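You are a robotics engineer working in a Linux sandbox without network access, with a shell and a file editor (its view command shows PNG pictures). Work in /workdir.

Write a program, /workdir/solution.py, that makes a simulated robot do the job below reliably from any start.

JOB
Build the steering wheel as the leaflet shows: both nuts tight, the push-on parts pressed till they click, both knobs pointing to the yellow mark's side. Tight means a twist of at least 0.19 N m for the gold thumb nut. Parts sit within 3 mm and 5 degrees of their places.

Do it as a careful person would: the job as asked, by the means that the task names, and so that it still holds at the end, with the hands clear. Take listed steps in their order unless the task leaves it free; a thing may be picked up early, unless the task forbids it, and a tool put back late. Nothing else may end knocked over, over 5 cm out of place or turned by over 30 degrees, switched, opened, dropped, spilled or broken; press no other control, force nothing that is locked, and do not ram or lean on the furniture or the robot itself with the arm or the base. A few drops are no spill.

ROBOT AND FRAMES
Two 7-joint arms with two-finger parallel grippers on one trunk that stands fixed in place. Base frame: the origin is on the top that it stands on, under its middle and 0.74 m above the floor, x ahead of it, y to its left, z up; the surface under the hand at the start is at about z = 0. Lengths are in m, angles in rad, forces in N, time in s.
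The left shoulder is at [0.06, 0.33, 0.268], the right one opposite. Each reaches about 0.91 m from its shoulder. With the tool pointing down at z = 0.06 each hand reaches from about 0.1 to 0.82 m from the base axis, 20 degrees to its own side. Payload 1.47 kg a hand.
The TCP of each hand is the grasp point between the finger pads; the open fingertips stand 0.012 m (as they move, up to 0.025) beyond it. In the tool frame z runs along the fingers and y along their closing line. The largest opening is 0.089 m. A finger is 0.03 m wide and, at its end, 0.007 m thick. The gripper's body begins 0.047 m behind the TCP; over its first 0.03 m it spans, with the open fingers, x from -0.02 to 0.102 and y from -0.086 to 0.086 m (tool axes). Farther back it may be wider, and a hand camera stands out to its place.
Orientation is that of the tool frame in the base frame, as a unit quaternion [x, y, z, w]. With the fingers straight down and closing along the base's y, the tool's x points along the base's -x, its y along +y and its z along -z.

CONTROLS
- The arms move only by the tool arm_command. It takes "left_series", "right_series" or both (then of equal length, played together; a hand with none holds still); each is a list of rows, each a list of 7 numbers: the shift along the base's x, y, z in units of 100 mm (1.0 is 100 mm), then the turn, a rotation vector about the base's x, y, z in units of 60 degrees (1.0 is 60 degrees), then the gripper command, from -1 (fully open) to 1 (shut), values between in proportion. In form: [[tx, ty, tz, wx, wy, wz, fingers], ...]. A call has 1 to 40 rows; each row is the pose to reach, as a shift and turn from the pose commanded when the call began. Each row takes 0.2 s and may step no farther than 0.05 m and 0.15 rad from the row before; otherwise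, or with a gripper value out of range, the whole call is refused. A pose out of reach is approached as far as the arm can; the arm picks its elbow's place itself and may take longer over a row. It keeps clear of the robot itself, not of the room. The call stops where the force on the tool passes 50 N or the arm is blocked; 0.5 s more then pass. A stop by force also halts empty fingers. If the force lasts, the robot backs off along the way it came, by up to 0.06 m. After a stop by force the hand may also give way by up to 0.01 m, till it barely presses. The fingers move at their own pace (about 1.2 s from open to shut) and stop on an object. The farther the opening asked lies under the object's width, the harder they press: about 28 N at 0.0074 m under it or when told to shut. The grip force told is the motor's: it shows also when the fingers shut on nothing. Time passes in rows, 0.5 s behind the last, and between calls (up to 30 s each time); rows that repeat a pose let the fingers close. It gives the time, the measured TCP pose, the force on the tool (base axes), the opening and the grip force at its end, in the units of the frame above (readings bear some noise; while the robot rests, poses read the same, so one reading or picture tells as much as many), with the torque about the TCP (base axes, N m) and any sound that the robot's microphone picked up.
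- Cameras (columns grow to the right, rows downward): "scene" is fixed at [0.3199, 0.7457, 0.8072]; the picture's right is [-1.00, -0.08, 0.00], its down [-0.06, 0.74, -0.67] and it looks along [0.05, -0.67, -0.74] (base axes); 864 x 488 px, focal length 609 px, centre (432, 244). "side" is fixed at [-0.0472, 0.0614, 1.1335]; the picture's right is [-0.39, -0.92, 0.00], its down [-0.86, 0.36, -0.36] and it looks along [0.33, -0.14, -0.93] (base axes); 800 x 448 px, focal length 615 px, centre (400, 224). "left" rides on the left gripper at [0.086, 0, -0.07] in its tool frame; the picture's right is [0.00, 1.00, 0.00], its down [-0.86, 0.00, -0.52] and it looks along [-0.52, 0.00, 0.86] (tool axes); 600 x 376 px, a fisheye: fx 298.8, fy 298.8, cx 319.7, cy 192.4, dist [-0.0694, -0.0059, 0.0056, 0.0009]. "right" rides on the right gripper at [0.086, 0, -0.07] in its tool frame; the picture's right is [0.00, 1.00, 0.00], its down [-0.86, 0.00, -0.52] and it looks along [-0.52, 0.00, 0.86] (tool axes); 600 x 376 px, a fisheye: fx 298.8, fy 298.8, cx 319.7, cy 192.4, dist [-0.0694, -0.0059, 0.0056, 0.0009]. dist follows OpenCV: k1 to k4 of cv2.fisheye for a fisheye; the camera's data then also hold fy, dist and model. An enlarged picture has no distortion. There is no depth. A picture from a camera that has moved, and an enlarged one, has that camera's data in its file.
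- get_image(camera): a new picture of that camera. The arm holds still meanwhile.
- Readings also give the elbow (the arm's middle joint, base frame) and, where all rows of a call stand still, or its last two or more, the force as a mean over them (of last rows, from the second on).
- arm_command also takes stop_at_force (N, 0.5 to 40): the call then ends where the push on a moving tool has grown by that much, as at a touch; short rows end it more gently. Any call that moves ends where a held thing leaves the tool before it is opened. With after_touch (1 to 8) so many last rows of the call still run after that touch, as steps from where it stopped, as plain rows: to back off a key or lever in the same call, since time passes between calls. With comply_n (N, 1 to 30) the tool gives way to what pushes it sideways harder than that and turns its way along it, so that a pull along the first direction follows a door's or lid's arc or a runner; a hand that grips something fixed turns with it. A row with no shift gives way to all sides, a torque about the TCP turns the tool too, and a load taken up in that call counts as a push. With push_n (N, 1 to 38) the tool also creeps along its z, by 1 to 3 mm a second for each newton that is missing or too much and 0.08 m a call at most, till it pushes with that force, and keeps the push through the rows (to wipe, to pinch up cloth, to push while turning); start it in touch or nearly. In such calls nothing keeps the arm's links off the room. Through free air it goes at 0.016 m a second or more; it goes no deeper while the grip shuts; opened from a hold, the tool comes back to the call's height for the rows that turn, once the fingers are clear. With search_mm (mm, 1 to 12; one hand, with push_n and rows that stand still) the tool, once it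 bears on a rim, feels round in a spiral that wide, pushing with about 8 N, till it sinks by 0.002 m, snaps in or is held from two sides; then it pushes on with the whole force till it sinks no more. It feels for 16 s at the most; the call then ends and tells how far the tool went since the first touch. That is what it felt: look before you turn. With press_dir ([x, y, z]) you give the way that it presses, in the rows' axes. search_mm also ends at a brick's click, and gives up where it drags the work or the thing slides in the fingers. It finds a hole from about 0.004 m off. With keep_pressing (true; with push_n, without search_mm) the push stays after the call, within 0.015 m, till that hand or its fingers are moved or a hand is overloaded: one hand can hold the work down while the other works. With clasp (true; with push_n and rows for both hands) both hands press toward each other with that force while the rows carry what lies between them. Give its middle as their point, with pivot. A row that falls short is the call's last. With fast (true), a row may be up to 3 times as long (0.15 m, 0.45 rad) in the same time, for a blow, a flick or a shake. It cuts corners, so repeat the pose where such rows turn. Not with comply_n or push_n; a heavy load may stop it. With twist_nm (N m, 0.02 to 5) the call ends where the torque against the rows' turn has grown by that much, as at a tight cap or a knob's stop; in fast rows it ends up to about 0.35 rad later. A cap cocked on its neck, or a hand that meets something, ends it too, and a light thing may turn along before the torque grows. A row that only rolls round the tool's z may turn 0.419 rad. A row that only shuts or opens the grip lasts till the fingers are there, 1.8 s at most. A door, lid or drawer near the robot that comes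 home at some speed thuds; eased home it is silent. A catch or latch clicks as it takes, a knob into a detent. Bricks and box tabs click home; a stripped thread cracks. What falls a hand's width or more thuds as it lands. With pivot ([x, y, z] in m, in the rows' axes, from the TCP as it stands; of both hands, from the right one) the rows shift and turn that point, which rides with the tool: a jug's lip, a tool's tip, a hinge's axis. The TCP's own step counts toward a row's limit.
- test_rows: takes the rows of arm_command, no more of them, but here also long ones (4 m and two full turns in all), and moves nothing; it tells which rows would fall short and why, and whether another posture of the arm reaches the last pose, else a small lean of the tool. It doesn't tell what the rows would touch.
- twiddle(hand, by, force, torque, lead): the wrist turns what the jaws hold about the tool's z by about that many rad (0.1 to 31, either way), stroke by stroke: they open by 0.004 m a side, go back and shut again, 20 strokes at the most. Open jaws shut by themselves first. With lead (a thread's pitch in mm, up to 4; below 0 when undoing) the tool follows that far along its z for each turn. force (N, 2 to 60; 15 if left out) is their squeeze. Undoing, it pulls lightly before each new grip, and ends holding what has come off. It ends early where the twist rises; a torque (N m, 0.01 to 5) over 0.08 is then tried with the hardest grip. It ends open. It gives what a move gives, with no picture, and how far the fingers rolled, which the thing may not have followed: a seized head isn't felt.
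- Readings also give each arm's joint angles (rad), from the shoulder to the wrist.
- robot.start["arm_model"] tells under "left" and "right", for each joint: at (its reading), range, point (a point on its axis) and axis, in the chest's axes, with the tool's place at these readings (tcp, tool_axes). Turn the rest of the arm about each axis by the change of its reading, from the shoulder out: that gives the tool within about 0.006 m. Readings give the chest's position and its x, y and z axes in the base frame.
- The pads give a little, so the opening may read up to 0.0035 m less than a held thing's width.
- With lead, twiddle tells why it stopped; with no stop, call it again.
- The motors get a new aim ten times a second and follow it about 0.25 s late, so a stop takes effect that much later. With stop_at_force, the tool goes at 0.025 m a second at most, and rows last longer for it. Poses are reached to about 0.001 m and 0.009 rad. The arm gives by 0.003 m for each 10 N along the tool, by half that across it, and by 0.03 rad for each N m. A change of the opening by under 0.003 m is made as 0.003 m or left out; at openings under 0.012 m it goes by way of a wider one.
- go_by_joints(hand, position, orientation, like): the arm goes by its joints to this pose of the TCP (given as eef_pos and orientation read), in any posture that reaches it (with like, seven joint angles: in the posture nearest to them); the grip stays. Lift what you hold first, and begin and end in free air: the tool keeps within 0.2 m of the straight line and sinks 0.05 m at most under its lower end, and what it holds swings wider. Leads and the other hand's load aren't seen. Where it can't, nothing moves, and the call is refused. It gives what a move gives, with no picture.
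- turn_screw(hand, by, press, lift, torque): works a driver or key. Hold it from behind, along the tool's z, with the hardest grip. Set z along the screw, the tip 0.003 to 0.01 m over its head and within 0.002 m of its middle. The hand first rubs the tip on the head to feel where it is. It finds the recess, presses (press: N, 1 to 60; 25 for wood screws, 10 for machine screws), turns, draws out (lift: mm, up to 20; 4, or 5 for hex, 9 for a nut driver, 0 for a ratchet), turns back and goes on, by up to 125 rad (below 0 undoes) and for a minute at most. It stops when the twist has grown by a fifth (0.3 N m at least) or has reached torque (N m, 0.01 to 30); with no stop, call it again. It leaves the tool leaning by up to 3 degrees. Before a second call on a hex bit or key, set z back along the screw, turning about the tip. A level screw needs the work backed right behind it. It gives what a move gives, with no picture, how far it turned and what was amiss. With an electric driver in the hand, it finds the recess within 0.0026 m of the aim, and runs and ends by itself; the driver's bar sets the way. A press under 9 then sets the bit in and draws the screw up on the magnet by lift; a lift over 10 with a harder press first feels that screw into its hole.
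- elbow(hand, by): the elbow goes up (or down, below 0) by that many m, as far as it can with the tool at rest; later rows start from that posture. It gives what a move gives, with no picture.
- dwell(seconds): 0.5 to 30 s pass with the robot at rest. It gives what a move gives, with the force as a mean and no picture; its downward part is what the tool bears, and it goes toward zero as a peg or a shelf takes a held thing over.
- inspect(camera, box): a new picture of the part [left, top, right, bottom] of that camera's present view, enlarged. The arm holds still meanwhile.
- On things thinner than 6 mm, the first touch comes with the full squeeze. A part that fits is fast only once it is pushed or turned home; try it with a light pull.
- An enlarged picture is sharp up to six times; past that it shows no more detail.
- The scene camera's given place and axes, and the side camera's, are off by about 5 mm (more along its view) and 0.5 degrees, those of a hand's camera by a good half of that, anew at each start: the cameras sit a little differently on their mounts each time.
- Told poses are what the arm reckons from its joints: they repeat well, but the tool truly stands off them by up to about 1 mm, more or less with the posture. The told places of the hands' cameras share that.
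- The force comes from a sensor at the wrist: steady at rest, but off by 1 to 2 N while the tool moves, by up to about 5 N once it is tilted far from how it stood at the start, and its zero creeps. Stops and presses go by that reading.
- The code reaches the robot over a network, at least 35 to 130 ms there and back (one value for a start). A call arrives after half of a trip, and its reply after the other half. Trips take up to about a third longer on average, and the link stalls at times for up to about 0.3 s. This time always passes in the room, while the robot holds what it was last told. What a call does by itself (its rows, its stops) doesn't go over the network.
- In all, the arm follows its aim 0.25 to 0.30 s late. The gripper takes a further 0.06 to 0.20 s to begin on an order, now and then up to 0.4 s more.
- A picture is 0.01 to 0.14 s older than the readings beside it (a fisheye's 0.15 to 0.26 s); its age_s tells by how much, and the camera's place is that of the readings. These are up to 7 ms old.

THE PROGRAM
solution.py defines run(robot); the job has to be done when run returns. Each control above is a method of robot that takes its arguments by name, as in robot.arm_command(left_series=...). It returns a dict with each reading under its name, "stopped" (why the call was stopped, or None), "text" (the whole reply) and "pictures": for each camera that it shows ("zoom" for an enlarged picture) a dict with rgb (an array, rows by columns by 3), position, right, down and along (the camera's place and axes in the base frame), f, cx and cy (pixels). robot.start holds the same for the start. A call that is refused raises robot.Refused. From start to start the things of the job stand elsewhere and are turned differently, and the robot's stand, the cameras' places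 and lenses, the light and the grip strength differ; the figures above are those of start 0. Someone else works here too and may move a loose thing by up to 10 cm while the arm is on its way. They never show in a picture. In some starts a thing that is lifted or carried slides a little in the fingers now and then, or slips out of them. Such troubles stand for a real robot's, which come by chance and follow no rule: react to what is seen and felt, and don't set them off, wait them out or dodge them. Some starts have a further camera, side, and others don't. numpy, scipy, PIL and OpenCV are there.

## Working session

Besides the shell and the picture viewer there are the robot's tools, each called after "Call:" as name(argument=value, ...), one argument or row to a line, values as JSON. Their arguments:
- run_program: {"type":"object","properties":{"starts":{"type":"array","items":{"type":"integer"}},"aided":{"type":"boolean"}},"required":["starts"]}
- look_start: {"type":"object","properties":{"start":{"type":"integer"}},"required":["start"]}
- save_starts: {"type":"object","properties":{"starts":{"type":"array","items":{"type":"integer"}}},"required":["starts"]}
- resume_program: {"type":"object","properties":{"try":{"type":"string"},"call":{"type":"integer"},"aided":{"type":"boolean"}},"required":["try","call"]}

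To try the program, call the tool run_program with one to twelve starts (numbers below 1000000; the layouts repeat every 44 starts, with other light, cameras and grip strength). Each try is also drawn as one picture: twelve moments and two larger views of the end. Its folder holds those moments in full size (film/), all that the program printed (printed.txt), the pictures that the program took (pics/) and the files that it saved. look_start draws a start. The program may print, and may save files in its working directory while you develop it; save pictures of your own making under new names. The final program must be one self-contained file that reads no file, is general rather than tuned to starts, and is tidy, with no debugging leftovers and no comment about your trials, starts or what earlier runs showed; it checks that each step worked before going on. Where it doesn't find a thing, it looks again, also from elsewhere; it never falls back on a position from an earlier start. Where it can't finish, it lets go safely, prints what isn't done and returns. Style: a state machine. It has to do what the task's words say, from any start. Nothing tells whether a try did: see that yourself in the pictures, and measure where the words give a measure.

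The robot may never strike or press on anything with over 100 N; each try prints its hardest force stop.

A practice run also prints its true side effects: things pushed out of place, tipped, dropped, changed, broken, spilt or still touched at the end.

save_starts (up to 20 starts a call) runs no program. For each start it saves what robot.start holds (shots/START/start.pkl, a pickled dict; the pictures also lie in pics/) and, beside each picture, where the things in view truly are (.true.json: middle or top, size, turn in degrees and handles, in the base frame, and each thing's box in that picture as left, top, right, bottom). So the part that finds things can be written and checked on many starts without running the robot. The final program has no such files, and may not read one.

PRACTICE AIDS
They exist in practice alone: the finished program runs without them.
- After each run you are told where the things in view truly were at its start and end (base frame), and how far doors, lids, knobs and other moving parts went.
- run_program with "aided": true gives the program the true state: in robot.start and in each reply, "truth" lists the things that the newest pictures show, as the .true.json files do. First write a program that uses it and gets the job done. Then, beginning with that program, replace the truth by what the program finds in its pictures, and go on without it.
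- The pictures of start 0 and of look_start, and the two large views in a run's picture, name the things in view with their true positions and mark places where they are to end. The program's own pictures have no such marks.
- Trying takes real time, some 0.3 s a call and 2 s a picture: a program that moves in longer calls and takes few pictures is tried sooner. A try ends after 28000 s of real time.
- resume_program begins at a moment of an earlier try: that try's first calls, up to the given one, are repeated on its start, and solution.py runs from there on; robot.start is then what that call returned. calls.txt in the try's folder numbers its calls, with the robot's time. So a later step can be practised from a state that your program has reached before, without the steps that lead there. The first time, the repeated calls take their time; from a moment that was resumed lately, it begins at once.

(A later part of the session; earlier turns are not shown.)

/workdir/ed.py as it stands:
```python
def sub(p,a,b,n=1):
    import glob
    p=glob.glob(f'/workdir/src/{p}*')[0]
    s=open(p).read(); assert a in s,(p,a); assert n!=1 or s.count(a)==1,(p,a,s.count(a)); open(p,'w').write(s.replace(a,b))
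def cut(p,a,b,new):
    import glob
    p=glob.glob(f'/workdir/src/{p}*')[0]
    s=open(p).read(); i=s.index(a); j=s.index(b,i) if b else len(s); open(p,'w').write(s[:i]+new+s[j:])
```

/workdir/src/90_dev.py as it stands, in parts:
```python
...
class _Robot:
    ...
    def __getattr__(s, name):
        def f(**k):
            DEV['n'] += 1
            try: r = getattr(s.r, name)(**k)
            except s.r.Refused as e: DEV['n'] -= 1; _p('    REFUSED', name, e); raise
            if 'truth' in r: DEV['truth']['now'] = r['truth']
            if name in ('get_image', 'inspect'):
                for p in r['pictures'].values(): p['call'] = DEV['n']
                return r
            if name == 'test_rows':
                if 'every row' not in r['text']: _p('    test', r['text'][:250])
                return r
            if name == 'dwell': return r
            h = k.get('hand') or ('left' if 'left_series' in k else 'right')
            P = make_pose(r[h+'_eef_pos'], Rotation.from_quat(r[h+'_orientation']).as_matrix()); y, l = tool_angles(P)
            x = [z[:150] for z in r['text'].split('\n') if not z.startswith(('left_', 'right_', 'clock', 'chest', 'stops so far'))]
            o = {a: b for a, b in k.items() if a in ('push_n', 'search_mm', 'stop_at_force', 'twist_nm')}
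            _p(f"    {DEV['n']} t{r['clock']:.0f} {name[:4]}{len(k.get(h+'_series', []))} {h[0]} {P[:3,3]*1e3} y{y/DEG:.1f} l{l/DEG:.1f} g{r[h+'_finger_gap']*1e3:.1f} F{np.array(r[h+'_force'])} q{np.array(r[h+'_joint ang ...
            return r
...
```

Call:
run_program(
  starts=[0,7,9,10],
  aided=true,
)

```text
start 0: the program ran to its end; ended at 365 s after 268 calls; force stops 0; side effects: none; picture: runs/023_start0/film.png
truly, at the start (base frame, m): green circuit board middle [0.413, 0.314, 0.006], turned 72.0 degrees; aluminium face plate middle [0.402, -0.335, 0.008], turned -35.0 degrees; dash display middle [0.185, 0.231, 0.01], turned 9.0 degrees; shift light bar middle [0.482, -0.043, 0.006], turned 89.0 degrees; gold thumb nut middle [0.298, 0.093, 0.008], turned 76.0 degrees; gold thumb nut middle [0.24, -0.334, 0.008], turned 11.0 degrees; orange knob middle [0.209, -0.484, 0.009], turned -69.0 degrees; purple knob middle [0.215, 0.16, 0.009], turned -30.0 degrees; red button cap middle [0.164, -0.377, 0.007], turned 44.0 degrees; yellow button cap middle [0.375, -0.485, 0.007], turned 113.0 degrees; green button cap middle [0.271, -0.13, 0.007], turned 101.0 degrees; blue button cap middle [0.232, -0.116, 0.007], turned -101.0 degrees; red hand grip middle [0.57, 0.22, 0.01], turned 123.0 degrees; red hand grip middle [0.593, -0.371, 0.01], turned 0.0 degrees; carbon wheel plate middle [0.381, -0.07, 0.044], turned -90.0 degrees; leaflet middle [0.652, -0.074, 0.133], turned -89.0 degrees
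truly, at the end (base frame, m): green circuit board middle [0.378, -0.07, 0.056], turned -90.0 degrees; aluminium face plate middle [0.402, -0.335, 0.008], turned -35.0 degrees; dash display middle [0.185, 0.231, 0.01], turned 9.0 degrees; shift light bar middle [0.197, -0.002, 0.006], turned 119.0 degrees; gold thumb nut middle [0.298, 0.093, 0.008], turned 76.0 degrees; gold thumb nut middle [0.24, -0.334, 0.008], turned 11.0 degrees; orange knob middle [0.209, -0.484, 0.009], turned -69.0 degrees; purple knob middle [0.215, 0.16, 0.009], turned -30.0 degrees; red button cap middle [0.164, -0.377, 0.007], turned 44.0 degrees; yellow button cap middle [0.375, -0.485, 0.007], turned 113.0 degrees; green button cap middle [0.271, -0.13, 0.007], turned 101.0 degrees; blue button cap middle [0.232, -0.116, 0.007], turned -101.0 degrees; red hand grip middle [0.57, 0.22, 0.01], turned 123.0 degrees; red hand grip middle [0.593, -0.371, 0.01], turned 0.0 degrees
Not mounted: light bar, display, face plate, thumb nut, thumb nut, orange knob, purple knob, red cap, yellow cap, green cap, blue cap, hand grip, hand grip

start 7: the program ran to its end; ended at 400 s after 272 calls; force stops 0; side effects: none; picture: runs/023_start7/film.png
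truly, at the start (base frame, m): green circuit board middle [0.257, 0.126, 0.006], turned 136.0 degrees; aluminium face plate middle [0.618, -0.272, 0.008], turned -110.0 degrees; dash display middle [0.448, -0.003, 0.01], turned -114.0 degrees; shift light bar middle [0.321, 0.239, 0.006], turned -145.0 degrees; gold thumb nut middle [0.243, 0.019, 0.008], turned -86.0 degrees; gold thumb nut middle [0.265, -0.213, 0.008], turned 76.0 degrees; orange knob middle [0.837, -0.191, 0.009], turned 142.0 degrees; purple knob middle [0.123, -0.048, 0.009], turned -114.0 degrees; red button cap middle [0.487, -0.564, 0.007], turned -135.0 degrees; yellow button cap middle [0.209, -0.122, 0.007], turned 2.0 degrees; green button cap middle [0.384, -0.325, 0.007], turned -51.0 degrees; blue button cap middle [0.346, -0.417, 0.007], turned -176.0 degrees; red hand grip middle [0.073, 0.184, 0.01], turned 100.0 degrees; red hand grip middle [0.755, -0.455, 0.01], turned 49.0 degrees; carbon wheel plate middle [0.39, -0.133, 0.044], turned -45.0 degrees; leaflet middle [0.575, 0.108, 0.133], turned -46.0 degrees
truly, at the end (base frame, m): green circuit board middle [0.389, -0.136, 0.056], turned -46.0 degrees; aluminium face plate middle [0.618, -0.272, 0.008], turned -110.0 degrees; dash display middle [0.448, -0.003, 0.01], turned -114.0 degrees; shift light bar middle [0.321, 0.239, 0.006], turned -145.0 degrees; gold thumb nut middle [0.243, 0.019, 0.008], turned -86.0 degrees; gold thumb nut middle [0.265, -0.213, 0.008], turned 76.0 degrees; orange knob middle [0.837, -0.191, 0.009], turned 142.0 degrees; purple knob middle [0.123, -0.048, 0.009], turned -114.0 degrees; red button cap middle [0.487, -0.564, 0.007], turned -135.0 degrees; yellow button cap middle [0.209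, -0.122, 0.007], turned 2.0 degrees; green button cap middle [0.384, -0.325, 0.007], turned -51.0 degrees; blue button cap middle [0.346, -0.417, 0.007], turned -176.0 degrees; red hand grip middle [0.073, 0.184, 0.01], turned 100.0 degrees; red hand grip middle [0.755, -0.455, 0.01], turned 49.0 degrees; leaflet middle [0.575, 0.108, 0.133], turned -46.0 degrees
Not mounted: light bar, display, face plate, thumb nut, thumb nut, orange knob, purple knob, red cap, yellow cap, green cap, blue cap, hand grip, hand grip

start 9: the program ran to its end; ended at 286 s after 242 calls; force stops 0; side effects: none; picture: runs/023_start9/film.png
truly, at the start (base frame, m): green circuit board middle [0.383, 0.481, 0.006], turned 113.0 degrees; aluminium face plate middle [0.346, -0.15, 0.008], turned 105.0 degrees; dash display middle [0.169, 0.301, 0.01], turned -179.0 degrees; shift light bar middle [0.145, 0.174, 0.006], turned 77.0 degrees; gold thumb nut middle [0.449, 0.039, 0.008], turned 86.0 degrees; gold thumb nut middle [0.164, 0.107, 0.008], turned -123.0 degrees; orange knob middle [0.551, -0.289, 0.009], turned 30.0 degrees; purple knob middle [0.392, 0.611, 0.009], turned 176.0 degrees; red button cap middle [0.475, -0.066, 0.007], turned 89.0 degrees; yellow button cap middle [0.464, 0.212, 0.007], turned -164.0 degrees; green button cap middle [0.359, -0.285, 0.007], turned -40.0 degrees; blue button cap middle [0.463, -0.149, 0.007], turned 110.0 degrees; red hand grip middle [0.537, 0.447, 0.01], turned -149.0 degrees; red hand grip middle [0.256, -0.311, 0.01], turned -109.0 degrees; leaflet middle [0.62, 0.065, 0.133], turned -89.0 degrees; carbon wheel plate middle [0.331, 0.13, 0.044], turned -90.0 degrees
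truly, at the end (base frame, m): green circuit board middle [0.328, 0.13, 0.056], turned -90.0 degrees; aluminium face plate middle [0.346, -0.15, 0.008], turned 105.0 degrees; dash display middle [0.169, 0.301, 0.01], turned -179.0 degrees; shift light bar middle [0.372, 0.13, 0.062], turned 90.0 degrees; gold thumb nut middle [0.449, 0.039, 0.008], turned 86.0 degrees; gold thumb nut middle [0.166, 0.117, 0.008], turned -114.0 degrees; orange knob middle [0.551, -0.289, 0.009], turned 30.0 degrees; purple knob middle [0.392, 0.611, 0.009], turned 176.0 degrees; red button cap middle [0.475, -0.066, 0.007], turned 89.0 degrees; yellow button cap middle [0.464, 0.212, 0.007], turned -164.0 degrees; green button cap middle [0.359, -0.285, 0.007], turned -40.0 degrees; blue button cap middle [0.463, -0.149, 0.007], turned 110.0 degrees; red hand grip middle [0.537, 0.447, 0.01], turned -149.0 degrees; red hand grip middle [0.256, -0.311, 0.01], turned -109.0 degrees
Not mounted: display, face plate, thumb nut, thumb nut, orange knob, purple knob, red cap, yellow cap, green cap, blue cap, hand grip, hand grip

start 10: the program ran to its end; ended at 245 s after 214 calls; force stops 0; side effects: none; picture: runs/023_start10/film.png
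truly, at the start (base frame, m): green circuit board middle [0.656, 0.437, 0.006], turned -121.0 degrees; aluminium face plate middle [0.416, -0.232, 0.008], turned 5.0 degrees; dash display middle [0.127, 0.221, 0.01], turned 106.0 degrees; shift light bar middle [0.309, 0.146, 0.006], turned -10.0 degrees; gold thumb nut middle [0.295, -0.186, 0.008], turned 177.0 degrees; gold thumb nut middle [0.538, 0.085, 0.008], turned -88.0 degrees; orange knob middle [0.259, -0.454, 0.009], turned -41.0 degrees; purple knob middle [0.53, 0.376, 0.009], turned -6.0 degrees; red button cap middle [0.665, -0.273, 0.007], turned -1.0 degrees; yellow button cap middle [0.253, -0.11, 0.007], turned -159.0 degrees; green button cap middle [0.202, -0.257, 0.007], turned -83.0 degrees; blue button cap middle [0.426, -0.47, 0.007], turned 150.0 degrees; red hand grip middle [0.457, 0.305, 0.01], turned -86.0 degrees; red hand grip middle [0.462, -0.352, 0.01], turned 77.0 degrees; carbon wheel plate middle [0.381, -0.02, 0.044], turned -90.0 degrees; leaflet middle [0.672, -0.017, 0.133], turned -91.0 degrees
truly, at the end (base frame, m): green circuit board middle [0.378, -0.019, 0.056], turned -90.0 degrees; aluminium face plate middle [0.416, -0.232, 0.008], turned 5.0 degrees; dash display middle [0.127, 0.221, 0.01], turned 106.0 degrees; shift light bar middle [0.422, -0.019, 0.062], turned 90.0 degrees; gold thumb nut middle [0.295, -0.186, 0.008], turned 177.0 degrees; gold thumb nut middle [0.538, 0.085, 0.008], turned -88.0 degrees; orange knob middle [0.259, -0.454, 0.009], turned -41.0 degrees; purple knob middle [0.53, 0.376, 0.009], turned -6.0 degrees; red button cap middle [0.665, -0.273, 0.007], turned -1.0 degrees; yellow button cap middle [0.253, -0.11, 0.007],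 turned -159.0 degrees; green button cap middle [0.202, -0.257, 0.007], turned -83.0 degrees; blue button cap middle [0.426, -0.47, 0.007], turned 150.0 degrees; red hand grip middle [0.457, 0.305, 0.01], turned -86.0 degrees; red hand grip middle [0.462, -0.352, 0.01], turned 77.0 degrees
Not mounted: display, face plate, thumb nut, thumb nut, orange knob, purple knob, red cap, yellow cap, green cap, blue cap, hand grip, hand grip
```

```bash
cd /workdir; cat > lg.sh <<'E'
#!/bin/bash
# lg.sh run pattern-from [n lines] [width]
awk -v p="$2" '$0~p{f=1} f' /workdir/runs/$1/log.txt | sed -E 's/ q\[[^]]*\]//; s/ +/ /g; s/\[ /[/g; s/stopped in row [0-9]+ \([a-z]+ hand\):/STOP/; s/the force on the tool changed.*/touch/; s/; the commanded.*//; s/arm_/a/; s/stop_at_force/sf/' | head -${3:-80} | cut -c1-${4:-170}
E
chmod +x lg.sh; ./lg.sh 023_start10 "== CHOOSE" 150
```

```text
== CHOOSE None None t34 real 109
== PLAN circuit board (0, 0) t34 real 109
 plan left cost 1.3 turn 0.0 open 28 from [59.7 0.3] to [382.2 -18.9 77.8] [90.3 -0. ] 0.0s
== APPROACH circuit board (0, 0) t34 real 109
 38 t41 go_b0 r [185. -547.1 299.6] y120.2 l-0.1 g54.7 F[0.4 0.1 -0.6] 
 39 t47 go_b0 l [654.6 433.4 117.4] y59.5 l0.5 g54.7 F[-0.1 0. 0. ] 
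 40 t48 a1 l [654.1 434.1 117.7] y59.6 l0.5 g49.9 F[-0.1 0. 0. ] left joints allow a turn about the tool's z of: [0.873, -5.76]
 settle #42 sh1.00 su0.89 ev893 circuit board [656.9 437.5 3.8] y-120.5 t0.5 ERR [0.9 0.5 -2.2] y0.5 T0
 recognise #42 sh1.00 su0.89 ev888 circuit board [656.9 437.6 3.6] y-120.5 t0.2 ERR [0.9 0.6 -2.4] y0.5 T0
== PLAN circuit board (0, 0) t49 real 134
 plan left cost 1.3 turn 0.0 open 28 from [59.5 0.5] to [382.2 -18.9 77.8] [90.3 -0. ] 0.0s
== APPROACH circuit board (0, 0) t49 real 134
 43 t50 a1 l [661.1 436. 115.8] y59.6 l0.5 g49.9 F[0. -0.2 0.1] left joints allow a turn about the tool's z of: [0.873, -5.76]
 settle #45 sh0.99 su0.93 ev977 circuit board [656.9 437.9 3.4] y-120.5 t0.5 ERR [0.9 0.9 -2.6] y0.5 T0
 recognise #45 sh0.99 su0.93 ev968 circuit board [656.9 437.9 3.1] y-120.5 t0.2 ERR [0.9 0.9 -2.9] y0.5 T0
 46 t53 a1 l [660.8 435.9 115.5] y59.6 l0.5 g28.2 F[0.1 -0.2 0.2] left joints allow a turn about the tool's z of: [0.873, -5.76]
 47 t54 a2 l [660.5 435.7 60. ] y59.6 l0.5 g28.2 F[0. 0.1 0.3] left joints allow a turn about the tool's z of: [1.222, -5.934]
 settle #49 sh0.92 su0.93 ev878 circuit board [657.1 438.1 3.1] y-120.6 t0.4 ERR [1.1 1.1 -2.9] y0.4 T0
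 recognise #49 sh0.92 su0.93 ev886 circuit board [657.1 438.1 3. ] y-120.6 t0.2 ERR [1.1 1.1 -3. ] y0.4 T0
== GRASP circuit board (0, 0) t55 real 148
 51 t56 a1 l [660.5 436.8 51.2] y59.6 l0.5 g28.2 F[0.1 0.1 0.2] left joints allow a turn about the tool's z of: [1.222, -5.934]
 52 t58 a7 l [660.2 435.7 27. ] y59.6 l0.4 g28.2 F[-0.1 0.2 1.4] {'sf': 5} left joints allow a turn about the tool's z of: [1.222, -5.934] STOP touch
 RAISED Blocked ['grasp:1566']
== BLOCKED circuit board (0, 0) t58 real 154
 53 t62 a3 l [660.4 436.3 109.6] y59.6 l0.5 g28.2 F[0.1 0. 0. ] {'sf': 20} left joints allow a turn about the tool's z of: [0.873, -5.76]
== PLAN circuit board (0, 0) t62 real 162
 plan left cost 1.3 turn 0.0 open 28 from [-120.6 -0.4] to [382.2 -18.9 77.8] [-89.7 -0. ] 0.0s
== APPROACH circuit board (0, 0) t62 real 162
 54 t65 go_b0 l [355. 381.5 159.8] y59.3 l-0.2 g28.2 F[0.1 -0.1 0.1] 
 55 t69 go_b0 l [660.4 435.7 114.6] y-120.7 l-0.2 g28.2 F[0.1 0.1 0. ] 
 56 t70 a1 l [660.3 435.8 114.6] y-120.7 l-0.2 g49.9 F[0. 0. 0.1] left joints allow a turn about the tool's z of: [4.363, -2.618]
 settle #58 sh0.98 su0.80 ev657 circuit board [654.7 435.7 3.2] y-120.7 t0.3 ERR [-2.3 -1.3 -2.8] y0.3 T0
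 recognise #58 sh0.99 su0.85 ev764 circuit board [654.7 435.6 2.9] y-120.6 t0.2 ERR [-2.3 -1.4 -3.1] y0.4 T0
 59 t73 a1 l [660.3 435.8 114.6] y-120.7 l-0.2 g28.2 F[0.1 0. 0.1] left joints allow a turn about the tool's z of: [4.363, -2.618]
 60 t74 a2 l [658.5 434. 60.1] y-120.6 l0.3 g28.2 F[0.4 0.2 0.5] left joints allow a turn about the tool's z of: [4.363, -2.618]
 settle #62 sh0.90 su0.78 ev550 circuit board [654.9 435.8 3.1] y-120.6 t0.3 ERR [-2.1 -1.2 -2.9] y0.4 T0
 recognise #62 sh0.90 su0.78 ev549 circuit board [654.9 435.8 3. ] y-120.6 t0.1 ERR [-2.1 -1.2 -3. ] y0.4 T0
== GRASP circuit board (0, 0) t75 real 188
 64 t77 a1 l [658.7 433.9 50.7] y-120.6 l0.2 g28.2 F[-0.1 0. 0.1] left joints allow a turn about the tool's z of: [4.363, -2.618]
 65 t79 a7 l [659. 433.8 26.8] y-120.7 l0.2 g28.2 F[-0.5 -0.1 3.4] {'sf': 5} left joints allow a turn about the tool's z of: [4.363, -2.618]
 66 t81 a1 l [659.4 433.5 27.2] y-120.7 l0.3 g12.2 F[0. -0.4 3.7] left joints allow a turn about the tool's z of: [4.363, -2.618]
 67 t82 a2 l [658.1 433.7 44.7] y-120.7 l0.2 g12.2 F[-0.2 0.1 -0.6] left joints allow a turn about the tool's z of: [4.363, -2.618]
== CARRY circuit board (0, 0) t82 real 201
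 69 t88 a25 l [382.1 -19.1 115.4] y-89.7 l0.2 g12.2 F[0. -0.1 -0.5] left joints allow a turn about the tool's z of: [6.109, -0.698]
== ALIGN circuit board (0, 0) t88 real 213
 settle #71 sh0.37 su0.73 ev279 wheel [378.6 -21.3 42.1] y-89.8 t0.4 ERR [-2.4 -1.3 -1.9] y0.2 T0
 settle #71 sh0.82 su0.73 ev415 circuit board [377.5 -18.5 91.4] y-89.4 t0.4 ERR [-0.5 -1.5 -2.6] y0.6 T0
 72 t90 a1 l [381.1 -21.6 117.1] y-90.3 l0.2 g12.2 F[0. 0.1 -0.5] left joints allow a turn about the tool's z of: [6.109, -0.698]
 settle #74 sh0.45 su0.78 ev417 wheel [378.7 -21.4 42. ] y-89.8 t0.4 ERR [-2.3 -1.4 -2. ] y0.2 T0
 settle #74 sh0.82 su0.73 ev414 circuit board [376.4 -21.3 93.2] y-89.9 t0.2 ERR [-0.6 -1.3 -2.8] y0.1 T0
 75 t92 a1 l [381.2 -21.4 117. ] y-90.3 l0.2 g12.2 F[-0.1 0.1 -0.4] left joints allow a turn about the tool's z of: [6.109, -0.698]
== INSERT circuit board (0, 0) t92 real 225
 76 t97 a21 l [381.5 -21.5 77.4] y-90.3 l0.3 g12.2 F[-0.1 -0.2 0. ] {'sf': 3} left joints allow a turn about the tool's z of: [6.109, -0.698]
== FASTEN circuit board (0, 0) t97 real 235
 77 t98 a1 l [381.5 -21.5 77.3] y-90.3 l0.3 g17.3 F[-0.1 0. 0. ] left joints allow a turn about the tool's z of: [6.109, -0.698]
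 78 t99 a2 l [380.9 -21.1 121.6] y-90.3 l0.2 g17.3 F[-0.2 0.1 -0.1] left joints allow a turn about the tool's z of: [5.585, -0.698]
== CHECK circuit board (0, 0) t99 real 239
 79 t100 a1 l [381. -21.3 121.7] y-90.3 l0.2 g49.9 F[-0.1 0.1 -0.1] left joints allow a turn about the tool's z of: [5.585, -0.698]
 settle #81 sh0.61 su0.85 ev698 wheel [378.6 -21.2 41.5] y-89.8 t0.4 ERR [-2.4 -1.2 -2.5] y0.2 T0
 settle #81 sh0.91 su0.87 ev747 circuit board [376.3 -20.9 53. ] y-89.8 t0.4 ERR [-0.7 -0.9 -3. ] y0.2 T0
== CHOOSE circuit board (0, 0) t101 real 244
== PLAN light bar (0, 44) t101 real 244
 plan left cost 4.6 turn None open 72 from [80.9 0. ] to [200. 75.1 23.3] [80.9 -0. ] 0.2s
== APPROACH light bar (0, 44) t101 real 244
 82 t106 go_b0 l [308.5 145.1 113.4] y80.8 l-0.1 g49.9 F[-0.1 -0.1 0. ] 
 83 t108 a1 l [308.5 145. 113.3] y80.8 l-0.1 g72.0 F[-0.1 0. 0.1] left joints allow a turn about the tool's z of: [2.793, -4.887]
 settle #85 sh1.00 su0.57 ev35 light bar [309.5 145.5 5.4] y-8.9 t90.0 ERR [0.5 -0.5 -0.6] y1.1 T90
 recognise #85 sh1.00 su0.57 ev32 light bar [309.5 145.5 5.4] y-8.9 t90.0 ERR [0.5 -0.5 -0.6] y1.1 T90
 86 t112 a2 l [309.3 145.9 57.9] y80.8 l-0.2 g72.0 F[0.1 0.1 -0.1] left joints allow a turn about the tool's z of: [2.094, -4.887]
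 settle #88 sh0.74 su0.60 ev36 light bar [309.8 145.3 5.4] y-9.4 t90.0 ERR [0.8 -0.7 -0.6] y0.6 T90
 recognise #88 sh0.74 su0.60 ev37 light bar [309.8 145.3 5.4] y-9.4 t90.0 ERR [0.8 -0.7 -0.6] y0.6 T90
== GRASP light bar (0, 44) t113 real 268
 90 t115 a1 l [309.7 145.6 49.4] y80.8 l-0.1 g72.0 F[-0.1 0.2 0. ] left joints allow a turn about the tool's z of: [2.094, -4.887]
 91 t117 a7 l [309.8 145.1 22.8] y80.8 l-0.2 g72.0 F[-0.1 0.1 0.3] {'sf': 5} left joints allow a turn about the tool's z of: [1.92, -4.189]
 92 t119 a1 l [310. 144.9 23. ] y80.5 l-0.1 g56.0 F[-0.1 -0.1 0.7] left joints allow a turn about the tool's z of: [1.92, -4.189]
 93 t120 a2 l [309.5 145.6 42.7] y80.4 l-0.2 g56.0 F[-0.1 0. 0. ] left joints allow a turn about the tool's z of: [1.92, -4.887]
== SET_DOWN light bar (0, 44) t120 real 280
 95 t123 a13 l [200. 75.5 42.9] y80.9 l0.1 g56.0 F[0. 0. 0.2] left joints allow a turn about the tool's z of: [2.443, -4.538]
 96 t126 a9 l [200.6 74.8 23.1] y81.0 l0.1 g56.0 F[-0.1 -0.1 0.7] {'sf': 3} left joints allow a turn about the tool's z of: [2.443, -4.189] STOP touch
 97 t127 a1 l [200.5 75. 23.1] y81.0 l0.1 g68.5 F[0. 0. 0.2] left joints allow a turn about the tool's z of: [2.443, -4.189]
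 98 t128 a4 l [199.4 75.1 113. ] y80.9 l0.2 g68.5 F[-0.1 0. 0.1] left joints allow a turn about the tool's z of: [3.142, -4.538]
 settle #100 sh1.00 su0.55 ev23 light bar [200.9 75.1 5.5] y-8.5 t90.0 ERR [-0.1 0.1 -0.5] y0.5 T90
 recognise #100 sh1.00 su0.54 ev21 light bar [200.9 75.1 5.5] y-8.5 t90.0 ERR [-0.1 0.1 -0.5] y0.5 T90
== FIND light bar (0, 44) t129 real 303
 settle #101 sh0.14 su0.96 ev216 leaflet [678.5 -8.3 132.7] y-91.4 t55.0
 recognise #102 sh1.00 su0.54 ev18 light bar [200.9 75. 5.5] y-8.6 t90.0 ERR [-0.1 0. -0.5] y0.4 T90
 recognise #103 sh0.00 su0.00 ev0 light bar [334.8 79.3 5.5] y90.0 t90.0 ERR [133.8 4.3 -0.5] y99.0 T90
 104 t138 go_b0 l [184.8 114. 360.7] y30.0 l19.8 g68.5 F[0.7 0.6 1.3] 
 settle #106 sh0.32 su0.71 ev210 leaflet [668.8 -18.6 132.7] y-91.5 t55.0
 recognise #107 sh1.00 su0.80 ev91 light bar [198.5 74.5 5.5] y-8.7 t90.0 ERR [-2.5 -0.5 -0.5] y0.3 T90
 recognise #107 sh1.00 su0.18 ev-108 display [199.8 76. 21. ] y-8.6 t90.0 ERR [72.8 -145. 11. ] y-114.6 T0
== PLAN light bar (0, 44) t140 real 329
 plan left cost 1.3 turn None open 72 from [81.3 -35. ] to [179.2 78.2 24.2] [171.3 47.9] 0.2s
== APPROACH light bar (0, 44) t140 real 329
 108 t145 go_b0 l [196.4 63.6 117.5] y81.3 l-35.0 g68.5 F[-0.9 0. -0.6] 
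 109 t147 a1 l [196.4 63.8 117.5] y81.3 l-35.0 g72.3 F[-1. 0.1 -0.7] left joints allow a turn about the tool's z of: [2.618, -3.316]
 settle #111 sh1.00 su0.81 ev160 light bar [201.4 77.8 5.4] y-9.0 t90.0 ERR [0.4 2.8 -0.6] y0.0 T90
 recognise #111 sh1.00 su0.81 ev161 light bar [201.4 77.8 5.4] y-9.0 t90.0 ERR [0.4 2.8 -0.6] y0.0 T90
 112 t151 a2 l [199.5 66.8 62.2] y81.3 l-35.1 g72.3 F[-0.9 -0.3 -0.9] left joints allow a turn about the tool's z of: [2.793, -3.316]
 settle #114 sh1.00 su0.74 ev125 light bar [201.1 78.1 5.1] y-8.7 t90.0 ERR [0.1 3.1 -0.9] y0.3 T90
 recognise #114 sh1.00 su0.74 ev121 light bar [201.1 78.1 5.1] y-8.7 t90.0 ERR [0.1 3.1 -0.9] y0.3 T90
== GRASP light bar (0, 44) t152 real 349
 116 t154 a1 l [199.4 67.9 53.9] y81.2 l-35.1 g72.3 F[-1.1 -0.1 -0.7] left joints allow a turn about the tool's z of: [2.793, -3.316]
 117 t156 a7 l [199.5 67.5 27.6] y81.2 l-35.1 g72.3 F[-1.2 0.1 -0.6] {'sf': 5} left joints allow a turn about the tool's z of: [2.967, -3.84]
 118 t158 a1 l [199.5 67.4 27.7] y81.2 l-35.1 g56.0 F[-1.2 0.1 -0.2] left joints allow a turn about the tool's z of: [2.967, -3.84]
 119 t159 a2 l [199.2 67.7 47.1] y81.2 l-35.1 g56.0 F[-0.9 0. -1. ] left joints allow a turn about the tool's z of: [2.793, -3.316]
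== SET_DOWN light bar (0, 44) t159 real 360
 120 t160 a4 l [199.2 67.8 140.7] y81.2 l-35.1 g56.0 F[-1.2 0. -1.1] left joints allow a turn about the tool's z of: [2.618, -3.316]
 REFUSED go_by_joints it found no way there; nothing moved
 121 t161 a2 l [199.6 67.9 189.9] y81.2 l-35.1 g56.0 F[-1.1 0. -1.1] left joints allow a turn about the tool's z of: [2.618, -3.316]
 REFUSED go_by_joints it found no way there; nothing moved
 122 t162 a3 l [198.8 67.6 259.7] y81.2 l-35.1 g56.0 F[-1. 0.1 -1.1] left joints allow a turn about the tool's z of: [2.618, -3.491]
 123 t166 go_b0 l [178.9 78.2 259.7] y171.2 l47.8 g56.0 F[-0.2 -1. 0.2] 
 124 t168 a8 l [179.1 77.6 43.7] y171.3 l47.8 g56.0 F[0.1 -1.3 0.1] left joints allow a turn about the tool's z of: [5.76, -0.175]
 125 t170 a9 l [179.2 78.2 26.1] y171.4 l47.8 g56.0 F[-0.6 -1.2 0.7] {'sf': 3} left joints allow a turn about the tool's z of: [5.76, -0.175] STOP touch
 126 t172 a1 l [179.3 78.3 26.1] y171.4 l47.8 g68.5 F[-0.2 -1.1 0.3] left joints allow a turn about the tool's z of: [5.76, -0.175]
 127 t173 a4 l [178.9 78.4 116.7] y171.2 l47.7 g68.5 F[-0.1 -1.1 0.2] left joints allow a turn about the tool's z of: [5.411, -0.698]
 settle #129 sh1.00 su0.65 ev76 light bar [197.3 76. 10.1] y80.2 t0.0 ERR [1.3 -0. 0.1] y0.2 T0
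 recognise #129 sh1.00 su0.65 ev77 light bar [197.3 76. 10.1] y-99.8 t0.0 ERR [1.3 -0. 0.1] y-179.8 T0
== PLAN light bar (0, 44) t174 real 398
 plan right cost 2.8 turn 3.141592653589793 open 72 from [170.2 0. ] to [412.5 -20.8 80.3] [-179.8 -0. ] 0.1s
== APPROACH light bar (0, 44) t174 real 398
 130 t180 go_b0 l [185.2 545.8 299.9] y-120.2 l-0.1 g68.5 F[0.1 0. 0. ] 
 131 t184 go_b0 r [189.3 77.9 118.1] y170.1 l0.0 g54.7 F[0.1 -0.3 -0.4] 
 132 t185 a1 r [189.1 77.6 118.2] y170.1 l0.0 g72.0 F[0.1 -0.3 -0.4] right joints allow a turn about the tool's z of: [1.571, -4.363]
 settle #134 sh1.00 su0.90 ev204 light bar [195.7 74.8 10. ] y80.1 t0.0 ERR [-0.3 -1.2 -0. ] y0.1 T0
 recognise #134 sh1.00 su0.90 ev204 light bar [195.7 74.8 10. ] y-99.9 t0.0 ERR [-0.3 -1.2 -0. ] y-179.9 T0
 135 t189 a2 r [187.7 75.7 63. ] y170.2 l0.0 g72.0 F[0. 0. 0.] right joints allow a turn about the tool's z of: [1.571, -4.538]
 settle #137 sh1.00 su0.86 ev185 light bar [195.1 74.7 9.8] y80.1 t0.1 ERR [-0.9 -1.3 -0.2] y0.1 T0
 recognise #137 sh1.00 su0.86 ev186 light bar [195.1 74.7 9.8] y80.1 t0.0 ERR [-0.9 -1.3 -0.2] y0.1 T0
== GRASP light bar (0, 44) t190 real 426
 139 t193 a1 r [186.9 75.8 54.4] y170.1 l-0.1 g72.0 F[0.4 -0.5 -0.1] right joints allow a turn about the tool's z of: [1.745, -5.236]
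 140 t195 a7 r [187.5 76. 27.6] y170.1 l0.0 g72.0 F[0.1 0. -0.1] {'sf': 5} right joints allow a turn about the tool's z of: [1.745, -5.236]
 141 t197 a1 r [187.6 76.2 27.9] y170.1 l0.0 g56.0 F[0.3 -0.3 0.3] right joints allow a turn about the tool's z of: [1.745, -5.236]
 142 t198 a2 r [187.2 75.3 48.1] y170.1 l0.0 g56.0 F[-0.1 0.2 -0.5] right joints allow a turn about the tool's z of: [1.745, -5.236]
== CARRY light bar (0, 44) t198 real 439
 144 t202 a16 r [412.5 -20.8 99.9] y-179.7 l0.1 g56.0 F[0.1 0.1 -0.1] right joints allow a turn about the tool's z of: [2.443, -3.84]
== ALIGN light bar (0, 44) t202 real 448
 settle #146 sh0.53 su0.58 ev93 circuit board [376.2 -21.1 54.7] y-90.0 t0.3 ERR [-0.8 -1.1 -1.3] y0.0 T0
 settle #146 sh0.93 su0.67 ev79 light bar [419.8 -22.3 81.5] y90.5 t0.4 ERR [-1.2 -1.3 -0.5] y0.5 T0
 147 t204 a1 r [413.2 -19.4 100.1] y179.8 l0.3 g56.0 F[0.2 0.3 0. ] right joints allow a turn about the tool's z of: [2.443, -3.84]
== INSERT light bar (0, 44) t204 real 454
 148 t207 a12 r [413.3 -18.9 80.8] y179.9 l0.3 g56.0 F[0.1 0.1 0.6] {'sf': 3} right joints allow a turn about the tool's z of: [2.443, -3.84] STOP touch
== FASTEN light bar (0, 44) t207 real 462
 149 t208 a3 r [413.6 -18.8 79.5] y179.9 l0.6 g56.0 F[-4. -4.7 15.7] {'push_n': 16} right joints allow a turn about the tool's z of: [2.443, -4.538] heard: snap
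 150 t210 a1 r [413.3 -18.9 79.4] y179.9 l0.6 g61.1 F[0.3 0.2 0. ] right joints allow a turn about the tool's z of: [2.443, -3.84]
 151 t211 a2 r [412.1 -19.5 116.9] y179.9 l0.6 g61.1 F[0.1 -0.1 -0.1] right joints allow a turn about the tool's z of: [2.443, -3.84]
== CHECK light bar (0, 44) t211 real 472
 settle #153 sh0.58 su0.64 ev175 circuit board [377.1 -19.9 54.5] y-89.6 t0.4 ERR [-0.9 -0.9 -1.5] y0.4 T0
 settle #153 sh1.00 su0.69 ev97 light bar [421. -19.7 60.5] y90.0 t0.6 ERR [-1. -0.7 -1.5] y-0.0 T0
```

```bash
cd /workdir; sed -i "s/s\/arm_\/a\//s\/(left|right) joints allow[^]]*\\\\]\/\/; s\/arm_\/a\//" lg.sh; python3 - <<'E'
from ed import *
sub('90',"'chest', 'stops so far'))","'chest', 'stops so far', 'left joints', 'right joints'))")
E
./lg.sh 023_start10 "== PLAN display" 400 | grep -v recognise | tail -n +1 | head -30; echo; ./lg.sh 023_start9 "== PLAN display" 400 | grep -v recognise | head -20;  echo; ./lg.sh 023_start7 "== PLAN light" 400 | grep -v recognise | head -36
```

```text
== PLAN display (0, 12) t212 real 475
 plan right cost 1.1 turn None open 74 from [16.4 45. ] to [161.2 172.3 27.2] [-13.6 45.1] 0.3s
== APPROACH display (0, 12) t212 real 475
 REFUSED go_by_joints it found no way there; nothing moved
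 154 t213 a1 r [412.2 -19.7 138.9] y179.9 l0.6 g61.1 F[-0.1 -0.1 -0.4] 
 REFUSED go_by_joints it found no way there; nothing moved
 155 t214 a2 r [412.5 -19.4 190.1] y179.9 l0.6 g61.1 F[0.4 0. 0. ] 
 REFUSED go_by_joints it found no way there; nothing moved
 RAISED Blocked ['approach:1548']
== BLOCKED display (0, 12) t214 real 479
 156 t216 a1 r [412.8 -19.5 210.2] y179.9 l0.6 g61.1 F[-0.1 0.1 0.1] {'sf': 20} 
== PLAN display (0, 12) t216 real 481
 plan right cost 1.2 turn None open 74 from [-163.6 -30. ] to [161.9 178.5 27.4] [-163.6 -30.1] 0.3s
== APPROACH display (0, 12) t216 real 481
 REFUSED go_by_joints it found no way there; nothing moved
 REFUSED go_by_joints it found no way there; nothing moved
 REFUSED go_by_joints it found no way there; nothing moved
 RAISED Blocked ['approach:1548']
== BLOCKED display (0, 12) t216 real 482
 157 t218 a1 r [412.7 -19.7 230.1] y179.9 l0.6 g61.1 F[0.3 -0.2 -0.4] {'sf': 20} 
== PLAN display (0, 12) t218 real 484
 plan right cost 2.6 turn None open 74 from [16.4 45. ] to [161.2 172.3 27.2] [-13.6 45.1] 0.4s
== APPROACH display (0, 12) t218 real 484
 REFUSED go_by_joints it found no way there; nothing moved
 REFUSED go_by_joints it found no way there; nothing moved
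 REFUSED go_by_joints it found no way there; nothing moved
 RAISED Blocked ['approach:1548']
== BLOCKED display (0, 12) t218 real 486
 158 t220 a1 r [412.5 -19.1 249.6] y179.9 l0.6 g61.1 F[0.2 -0.3 0.1] {'sf': 20} 
== PLAN display (0, 12) t220 real 488

== PLAN display (0, 12) t249 real 563
 plan right cost 2.8 turn None open 64 from [-89.1 45. ] to [144.4 189.9 27.2] [-119.1 45.1] 0.5s
== APPROACH display (0, 12) t249 real 564
 179 t252 go_b0 l [184.3 546.5 300.4] y-119.7 l-0.0 g61.2 F[0. 0.5 0.3] 
 REFUSED go_by_joints it found no way there; nothing moved
 REFUSED go_by_joints it found no way there; nothing moved
 REFUSED go_by_joints it found no way there; nothing moved
 RAISED Blocked ['approach:1548']
== BLOCKED display (0, 12) t252 real 570
 180 t254 a1 r [236.7 -506.7 319.5] y135.0 l0.1 g68.4 F[0.1 0. -0.1] {'sf': 20} 
== PLAN display (0, 12) t254 real 572
 plan right cost 4.3 turn None open 64 from [-89.1 45. ] to [144.4 189.9 27.2] [-119.1 45.1] 0.6s
== APPROACH display (0, 12) t254 real 573
 REFUSED go_by_joints it found no way there; nothing moved
 REFUSED go_by_joints it found no way there; nothing moved
 REFUSED go_by_joints it found no way there; nothing moved
 RAISED Blocked ['approach:1548']
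== BLOCKED display (0, 12) t254 real 575
 181 t256 a1 r [236.5 -506.6 339.3] y135.0 l0.1 g68.4 F[-0.2 -0.1 0. ] {'sf': 20} 
== PLAN display (0, 12) t256 real 576

== PLAN light bar (0, 44) t157 real 368
 plan left cost 2.5 turn None open 72 from [-55.1 -15. ] to [282.8 141.7 23.6] [64.9 60.8] 0.3s
== APPROACH light bar (0, 44) t157 real 368
 126 t160 go_b0 r [184.9 -546.5 300.2] y120.0 l-0.0 g50.0 F[0.2 0. -0.3] 
 127 t164 go_b0 l [316.1 245.6 116.1] y-55.1 l-14.8 g54.8 F[0.3 0. -0.3] 
 128 t165 a1 l [316. 245.5 116. ] y-55.1 l-14.8 g72.2 F[0.4 0.2 -0.3] 
 settle #130 sh1.00 su0.56 ev31 light bar [320. 239.7 5.4] y-145.2 t90.0 ERR [-1. 0.7 -0.6] y-0.2 T90
 131 t169 a2 l [315.8 246.1 60.9] y-55.0 l-14.9 g72.2 F[0.3 0.3 -0.2] 
 settle #133 sh1.00 su0.51 ev4 light bar [319. 239.7 5.3] y-145.6 t90.0 ERR [-2. 0.7 -0.7] y-0.6 T90
== FIND light bar (0, 44) t170 real 392
 settle #134 sh0.27 su0.27 ev-129 leaflet [580.1 16.5 132.7] y-62.3 t55.0 ERR [5.1 -91.5 -0.3] y-16.3 T0
 136 t176 go_b0 l [276.2 205.3 359.9] y-120.0 l19.9 g72.2 F[0. 0.3 -0.2] 
 settle #138 sh0.59 su0.53 ev45 leaflet [579.5 101.3 132.7] y-46.1 t55.0 ERR [4.5 -6.7 -0.3] y-0.1 T0
 140 t183 go_b0 l [260.6 -14.9 359.4] y-149.9 l20.3 g72.2 F[0.1 0.2 -0.2] 
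 settle #142 sh0.36 su0.94 ev479 leaflet [575.3 108.5 132.7] y-46.1 t55.0 ERR [0.3 0.5 -0.3] y-0.1 T0
== PLAN light bar (0, 44) t184 real 427
 plan left cost 2.3 turn None open 72 from [-54.7 -15. ] to [282.7 141.7 23.6] [65.3 60.8] 0.3s
== APPROACH light bar (0, 44) t184 real 427
 144 t190 go_b0 l [320.3 244.5 116.3] y-54.8 l-15.0 g72.2 F[0.5 -0.1 -0.2] 
 settle #146 sh1.00 su0.57 ev36 light bar [320. 240. 5.4] y-145.2 t90.0 ERR [-1. 1. -0.6] y-0.2 T90
 147 t195 a2 l [315.8 246.2 61.1] y-55.4 l-15.1 g72.2 F[0.3 0.1 -0.2] 
 settle #149 sh1.00 su0.51 ev6 light bar [318.9 239.9 5.3] y-145.9 t90.0 ERR [-2.1 0.9 -0.7] y-0.9 T90
== FIND light bar (0, 44) t196 real 449
 settle #150 sh0.28 su0.25 ev-150 leaflet [569.4 39.9 132.7] y-60.3 t55.0 ERR [-5.6 -68.1 -0.3] y-14.3 T0
 152 t203 go_b0 l [276.6 204.8 360.5] y-119.8 l20.0 g72.2 F[0.4 0.2 -0.1] 
 settle #154 sh0.59 su0.53 ev40 leaflet [579.2 101. 132.7] y-46.1 t55.0 ERR [4.2 -7. -0.3] y-0.1 T0
== PLAN light bar (0, 44) t204 real 471
 plan left cost 4.7 turn None open 72 from [124.8 0. ] to [350. 325.1 23.3] [94.8 -0. ] 0.2s
== APPROACH light bar (0, 44) t204 real 472
 156 t211 go_b0 l [322.6 240.2 113. ] y124.7 l0.0 g72.2 F[0.3 0.2 -0.2] 
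 settle #158 sh1.00 su0.33 ev-79 light bar [321.2 236.6 5.5] y34.9 t90.0 ERR [0.2 -2.4 -0.5] y179.9 T90
== PLAN light bar (0, 44) t212 real 485
 plan left cost 2.5 turn None open 72 from [-55. -15.] to [282.8 141.7 23.6] [65. 60.8] 0.3s
== APPROACH light bar (0, 44) t212 real 485
 159 t218 go_b0 l [317. 243.4 116.4] y-55.1 l-15.1 g72.2 F[0.7 0.4 -0.3] 
 settle #161 sh1.00 su0.57 ev34 light bar [320.2 239.6 5.4] y-145.3 t90.0 ERR [-0.8 0.6 -0.6] y-0.3 T90
```

```bash
cd /workdir; python3 rp.py 023_start7:130,133,158 023_start10:85,129,146; for s in 0 7 9 10; do grep -h "eye" runs/023_start$s/log.txt | cut -c1-70;  grep -E "settle.*(board|wheel)" runs/023_start$s/log.txt | sed -E 's/ +/ /g; s/\[ /[/g' | awk '{print $2,$6, $(NF-2)}' | tr '\n' ';'; echo; done
```

```text
   eye [array([-0.3,  1.7,  0.3]), array([ 1.7, -2.6,  0.4])] missing 
#7 wheel ];#45 circuit -1.8];#49 circuit -1.8];#64 circuit -1.7];#68 circuit -2.1];#77 wheel -1.5];#77 circuit -1.8];#84 wheel -1.4];#84 circuit -1.7];
   eye [array([ 3.5, -1.1,  1. ]), array([-0.3,  2.5, -0.9])] missing 
#8 wheel -0.1];#50 circuit -2.1];#54 circuit -2.2];#62 circuit -2.7];#66 circuit -2.8];#74 circuit -2.3];#78 circuit -2.3];#86 circuit -2.8];#90 circuit -2.7];#98 circuit -2.4];#102 circuit -2.4];#113 wheel -1.9];#113 circuit -2.6];#116 wheel -1.6];#116 circuit -2.7];#125 wheel -2.2];#125 circuit -2.7];
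   eye [array([ 1.9, -1.2,  1.4]), array([-0.7, -3.9,  1.2])] missing 
#7 wheel ];#45 circuit -0.9];#49 circuit -0.7];#60 wheel -0.8];#60 circuit -1.3];#67 wheel -0.2];#67 circuit -0.7];#169 circuit -0.4];#172 circuit -0.6];#178 circuit -0.5];
   eye [array([ 1.9, -0.5,  0.1]), array([-1.8, -0.6,  2.1])] missing 
#7 wheel ];#42 circuit -2.2];#45 circuit -2.6];#49 circuit -2.9];#58 circuit -2.8];#62 circuit -2.9];#71 wheel -1.9];#71 circuit -2.6];#74 wheel ];#74 circuit -2.8];#81 wheel -2.5];#81 circuit ];#146 circuit -1.3];#153 circuit -1.5];
```

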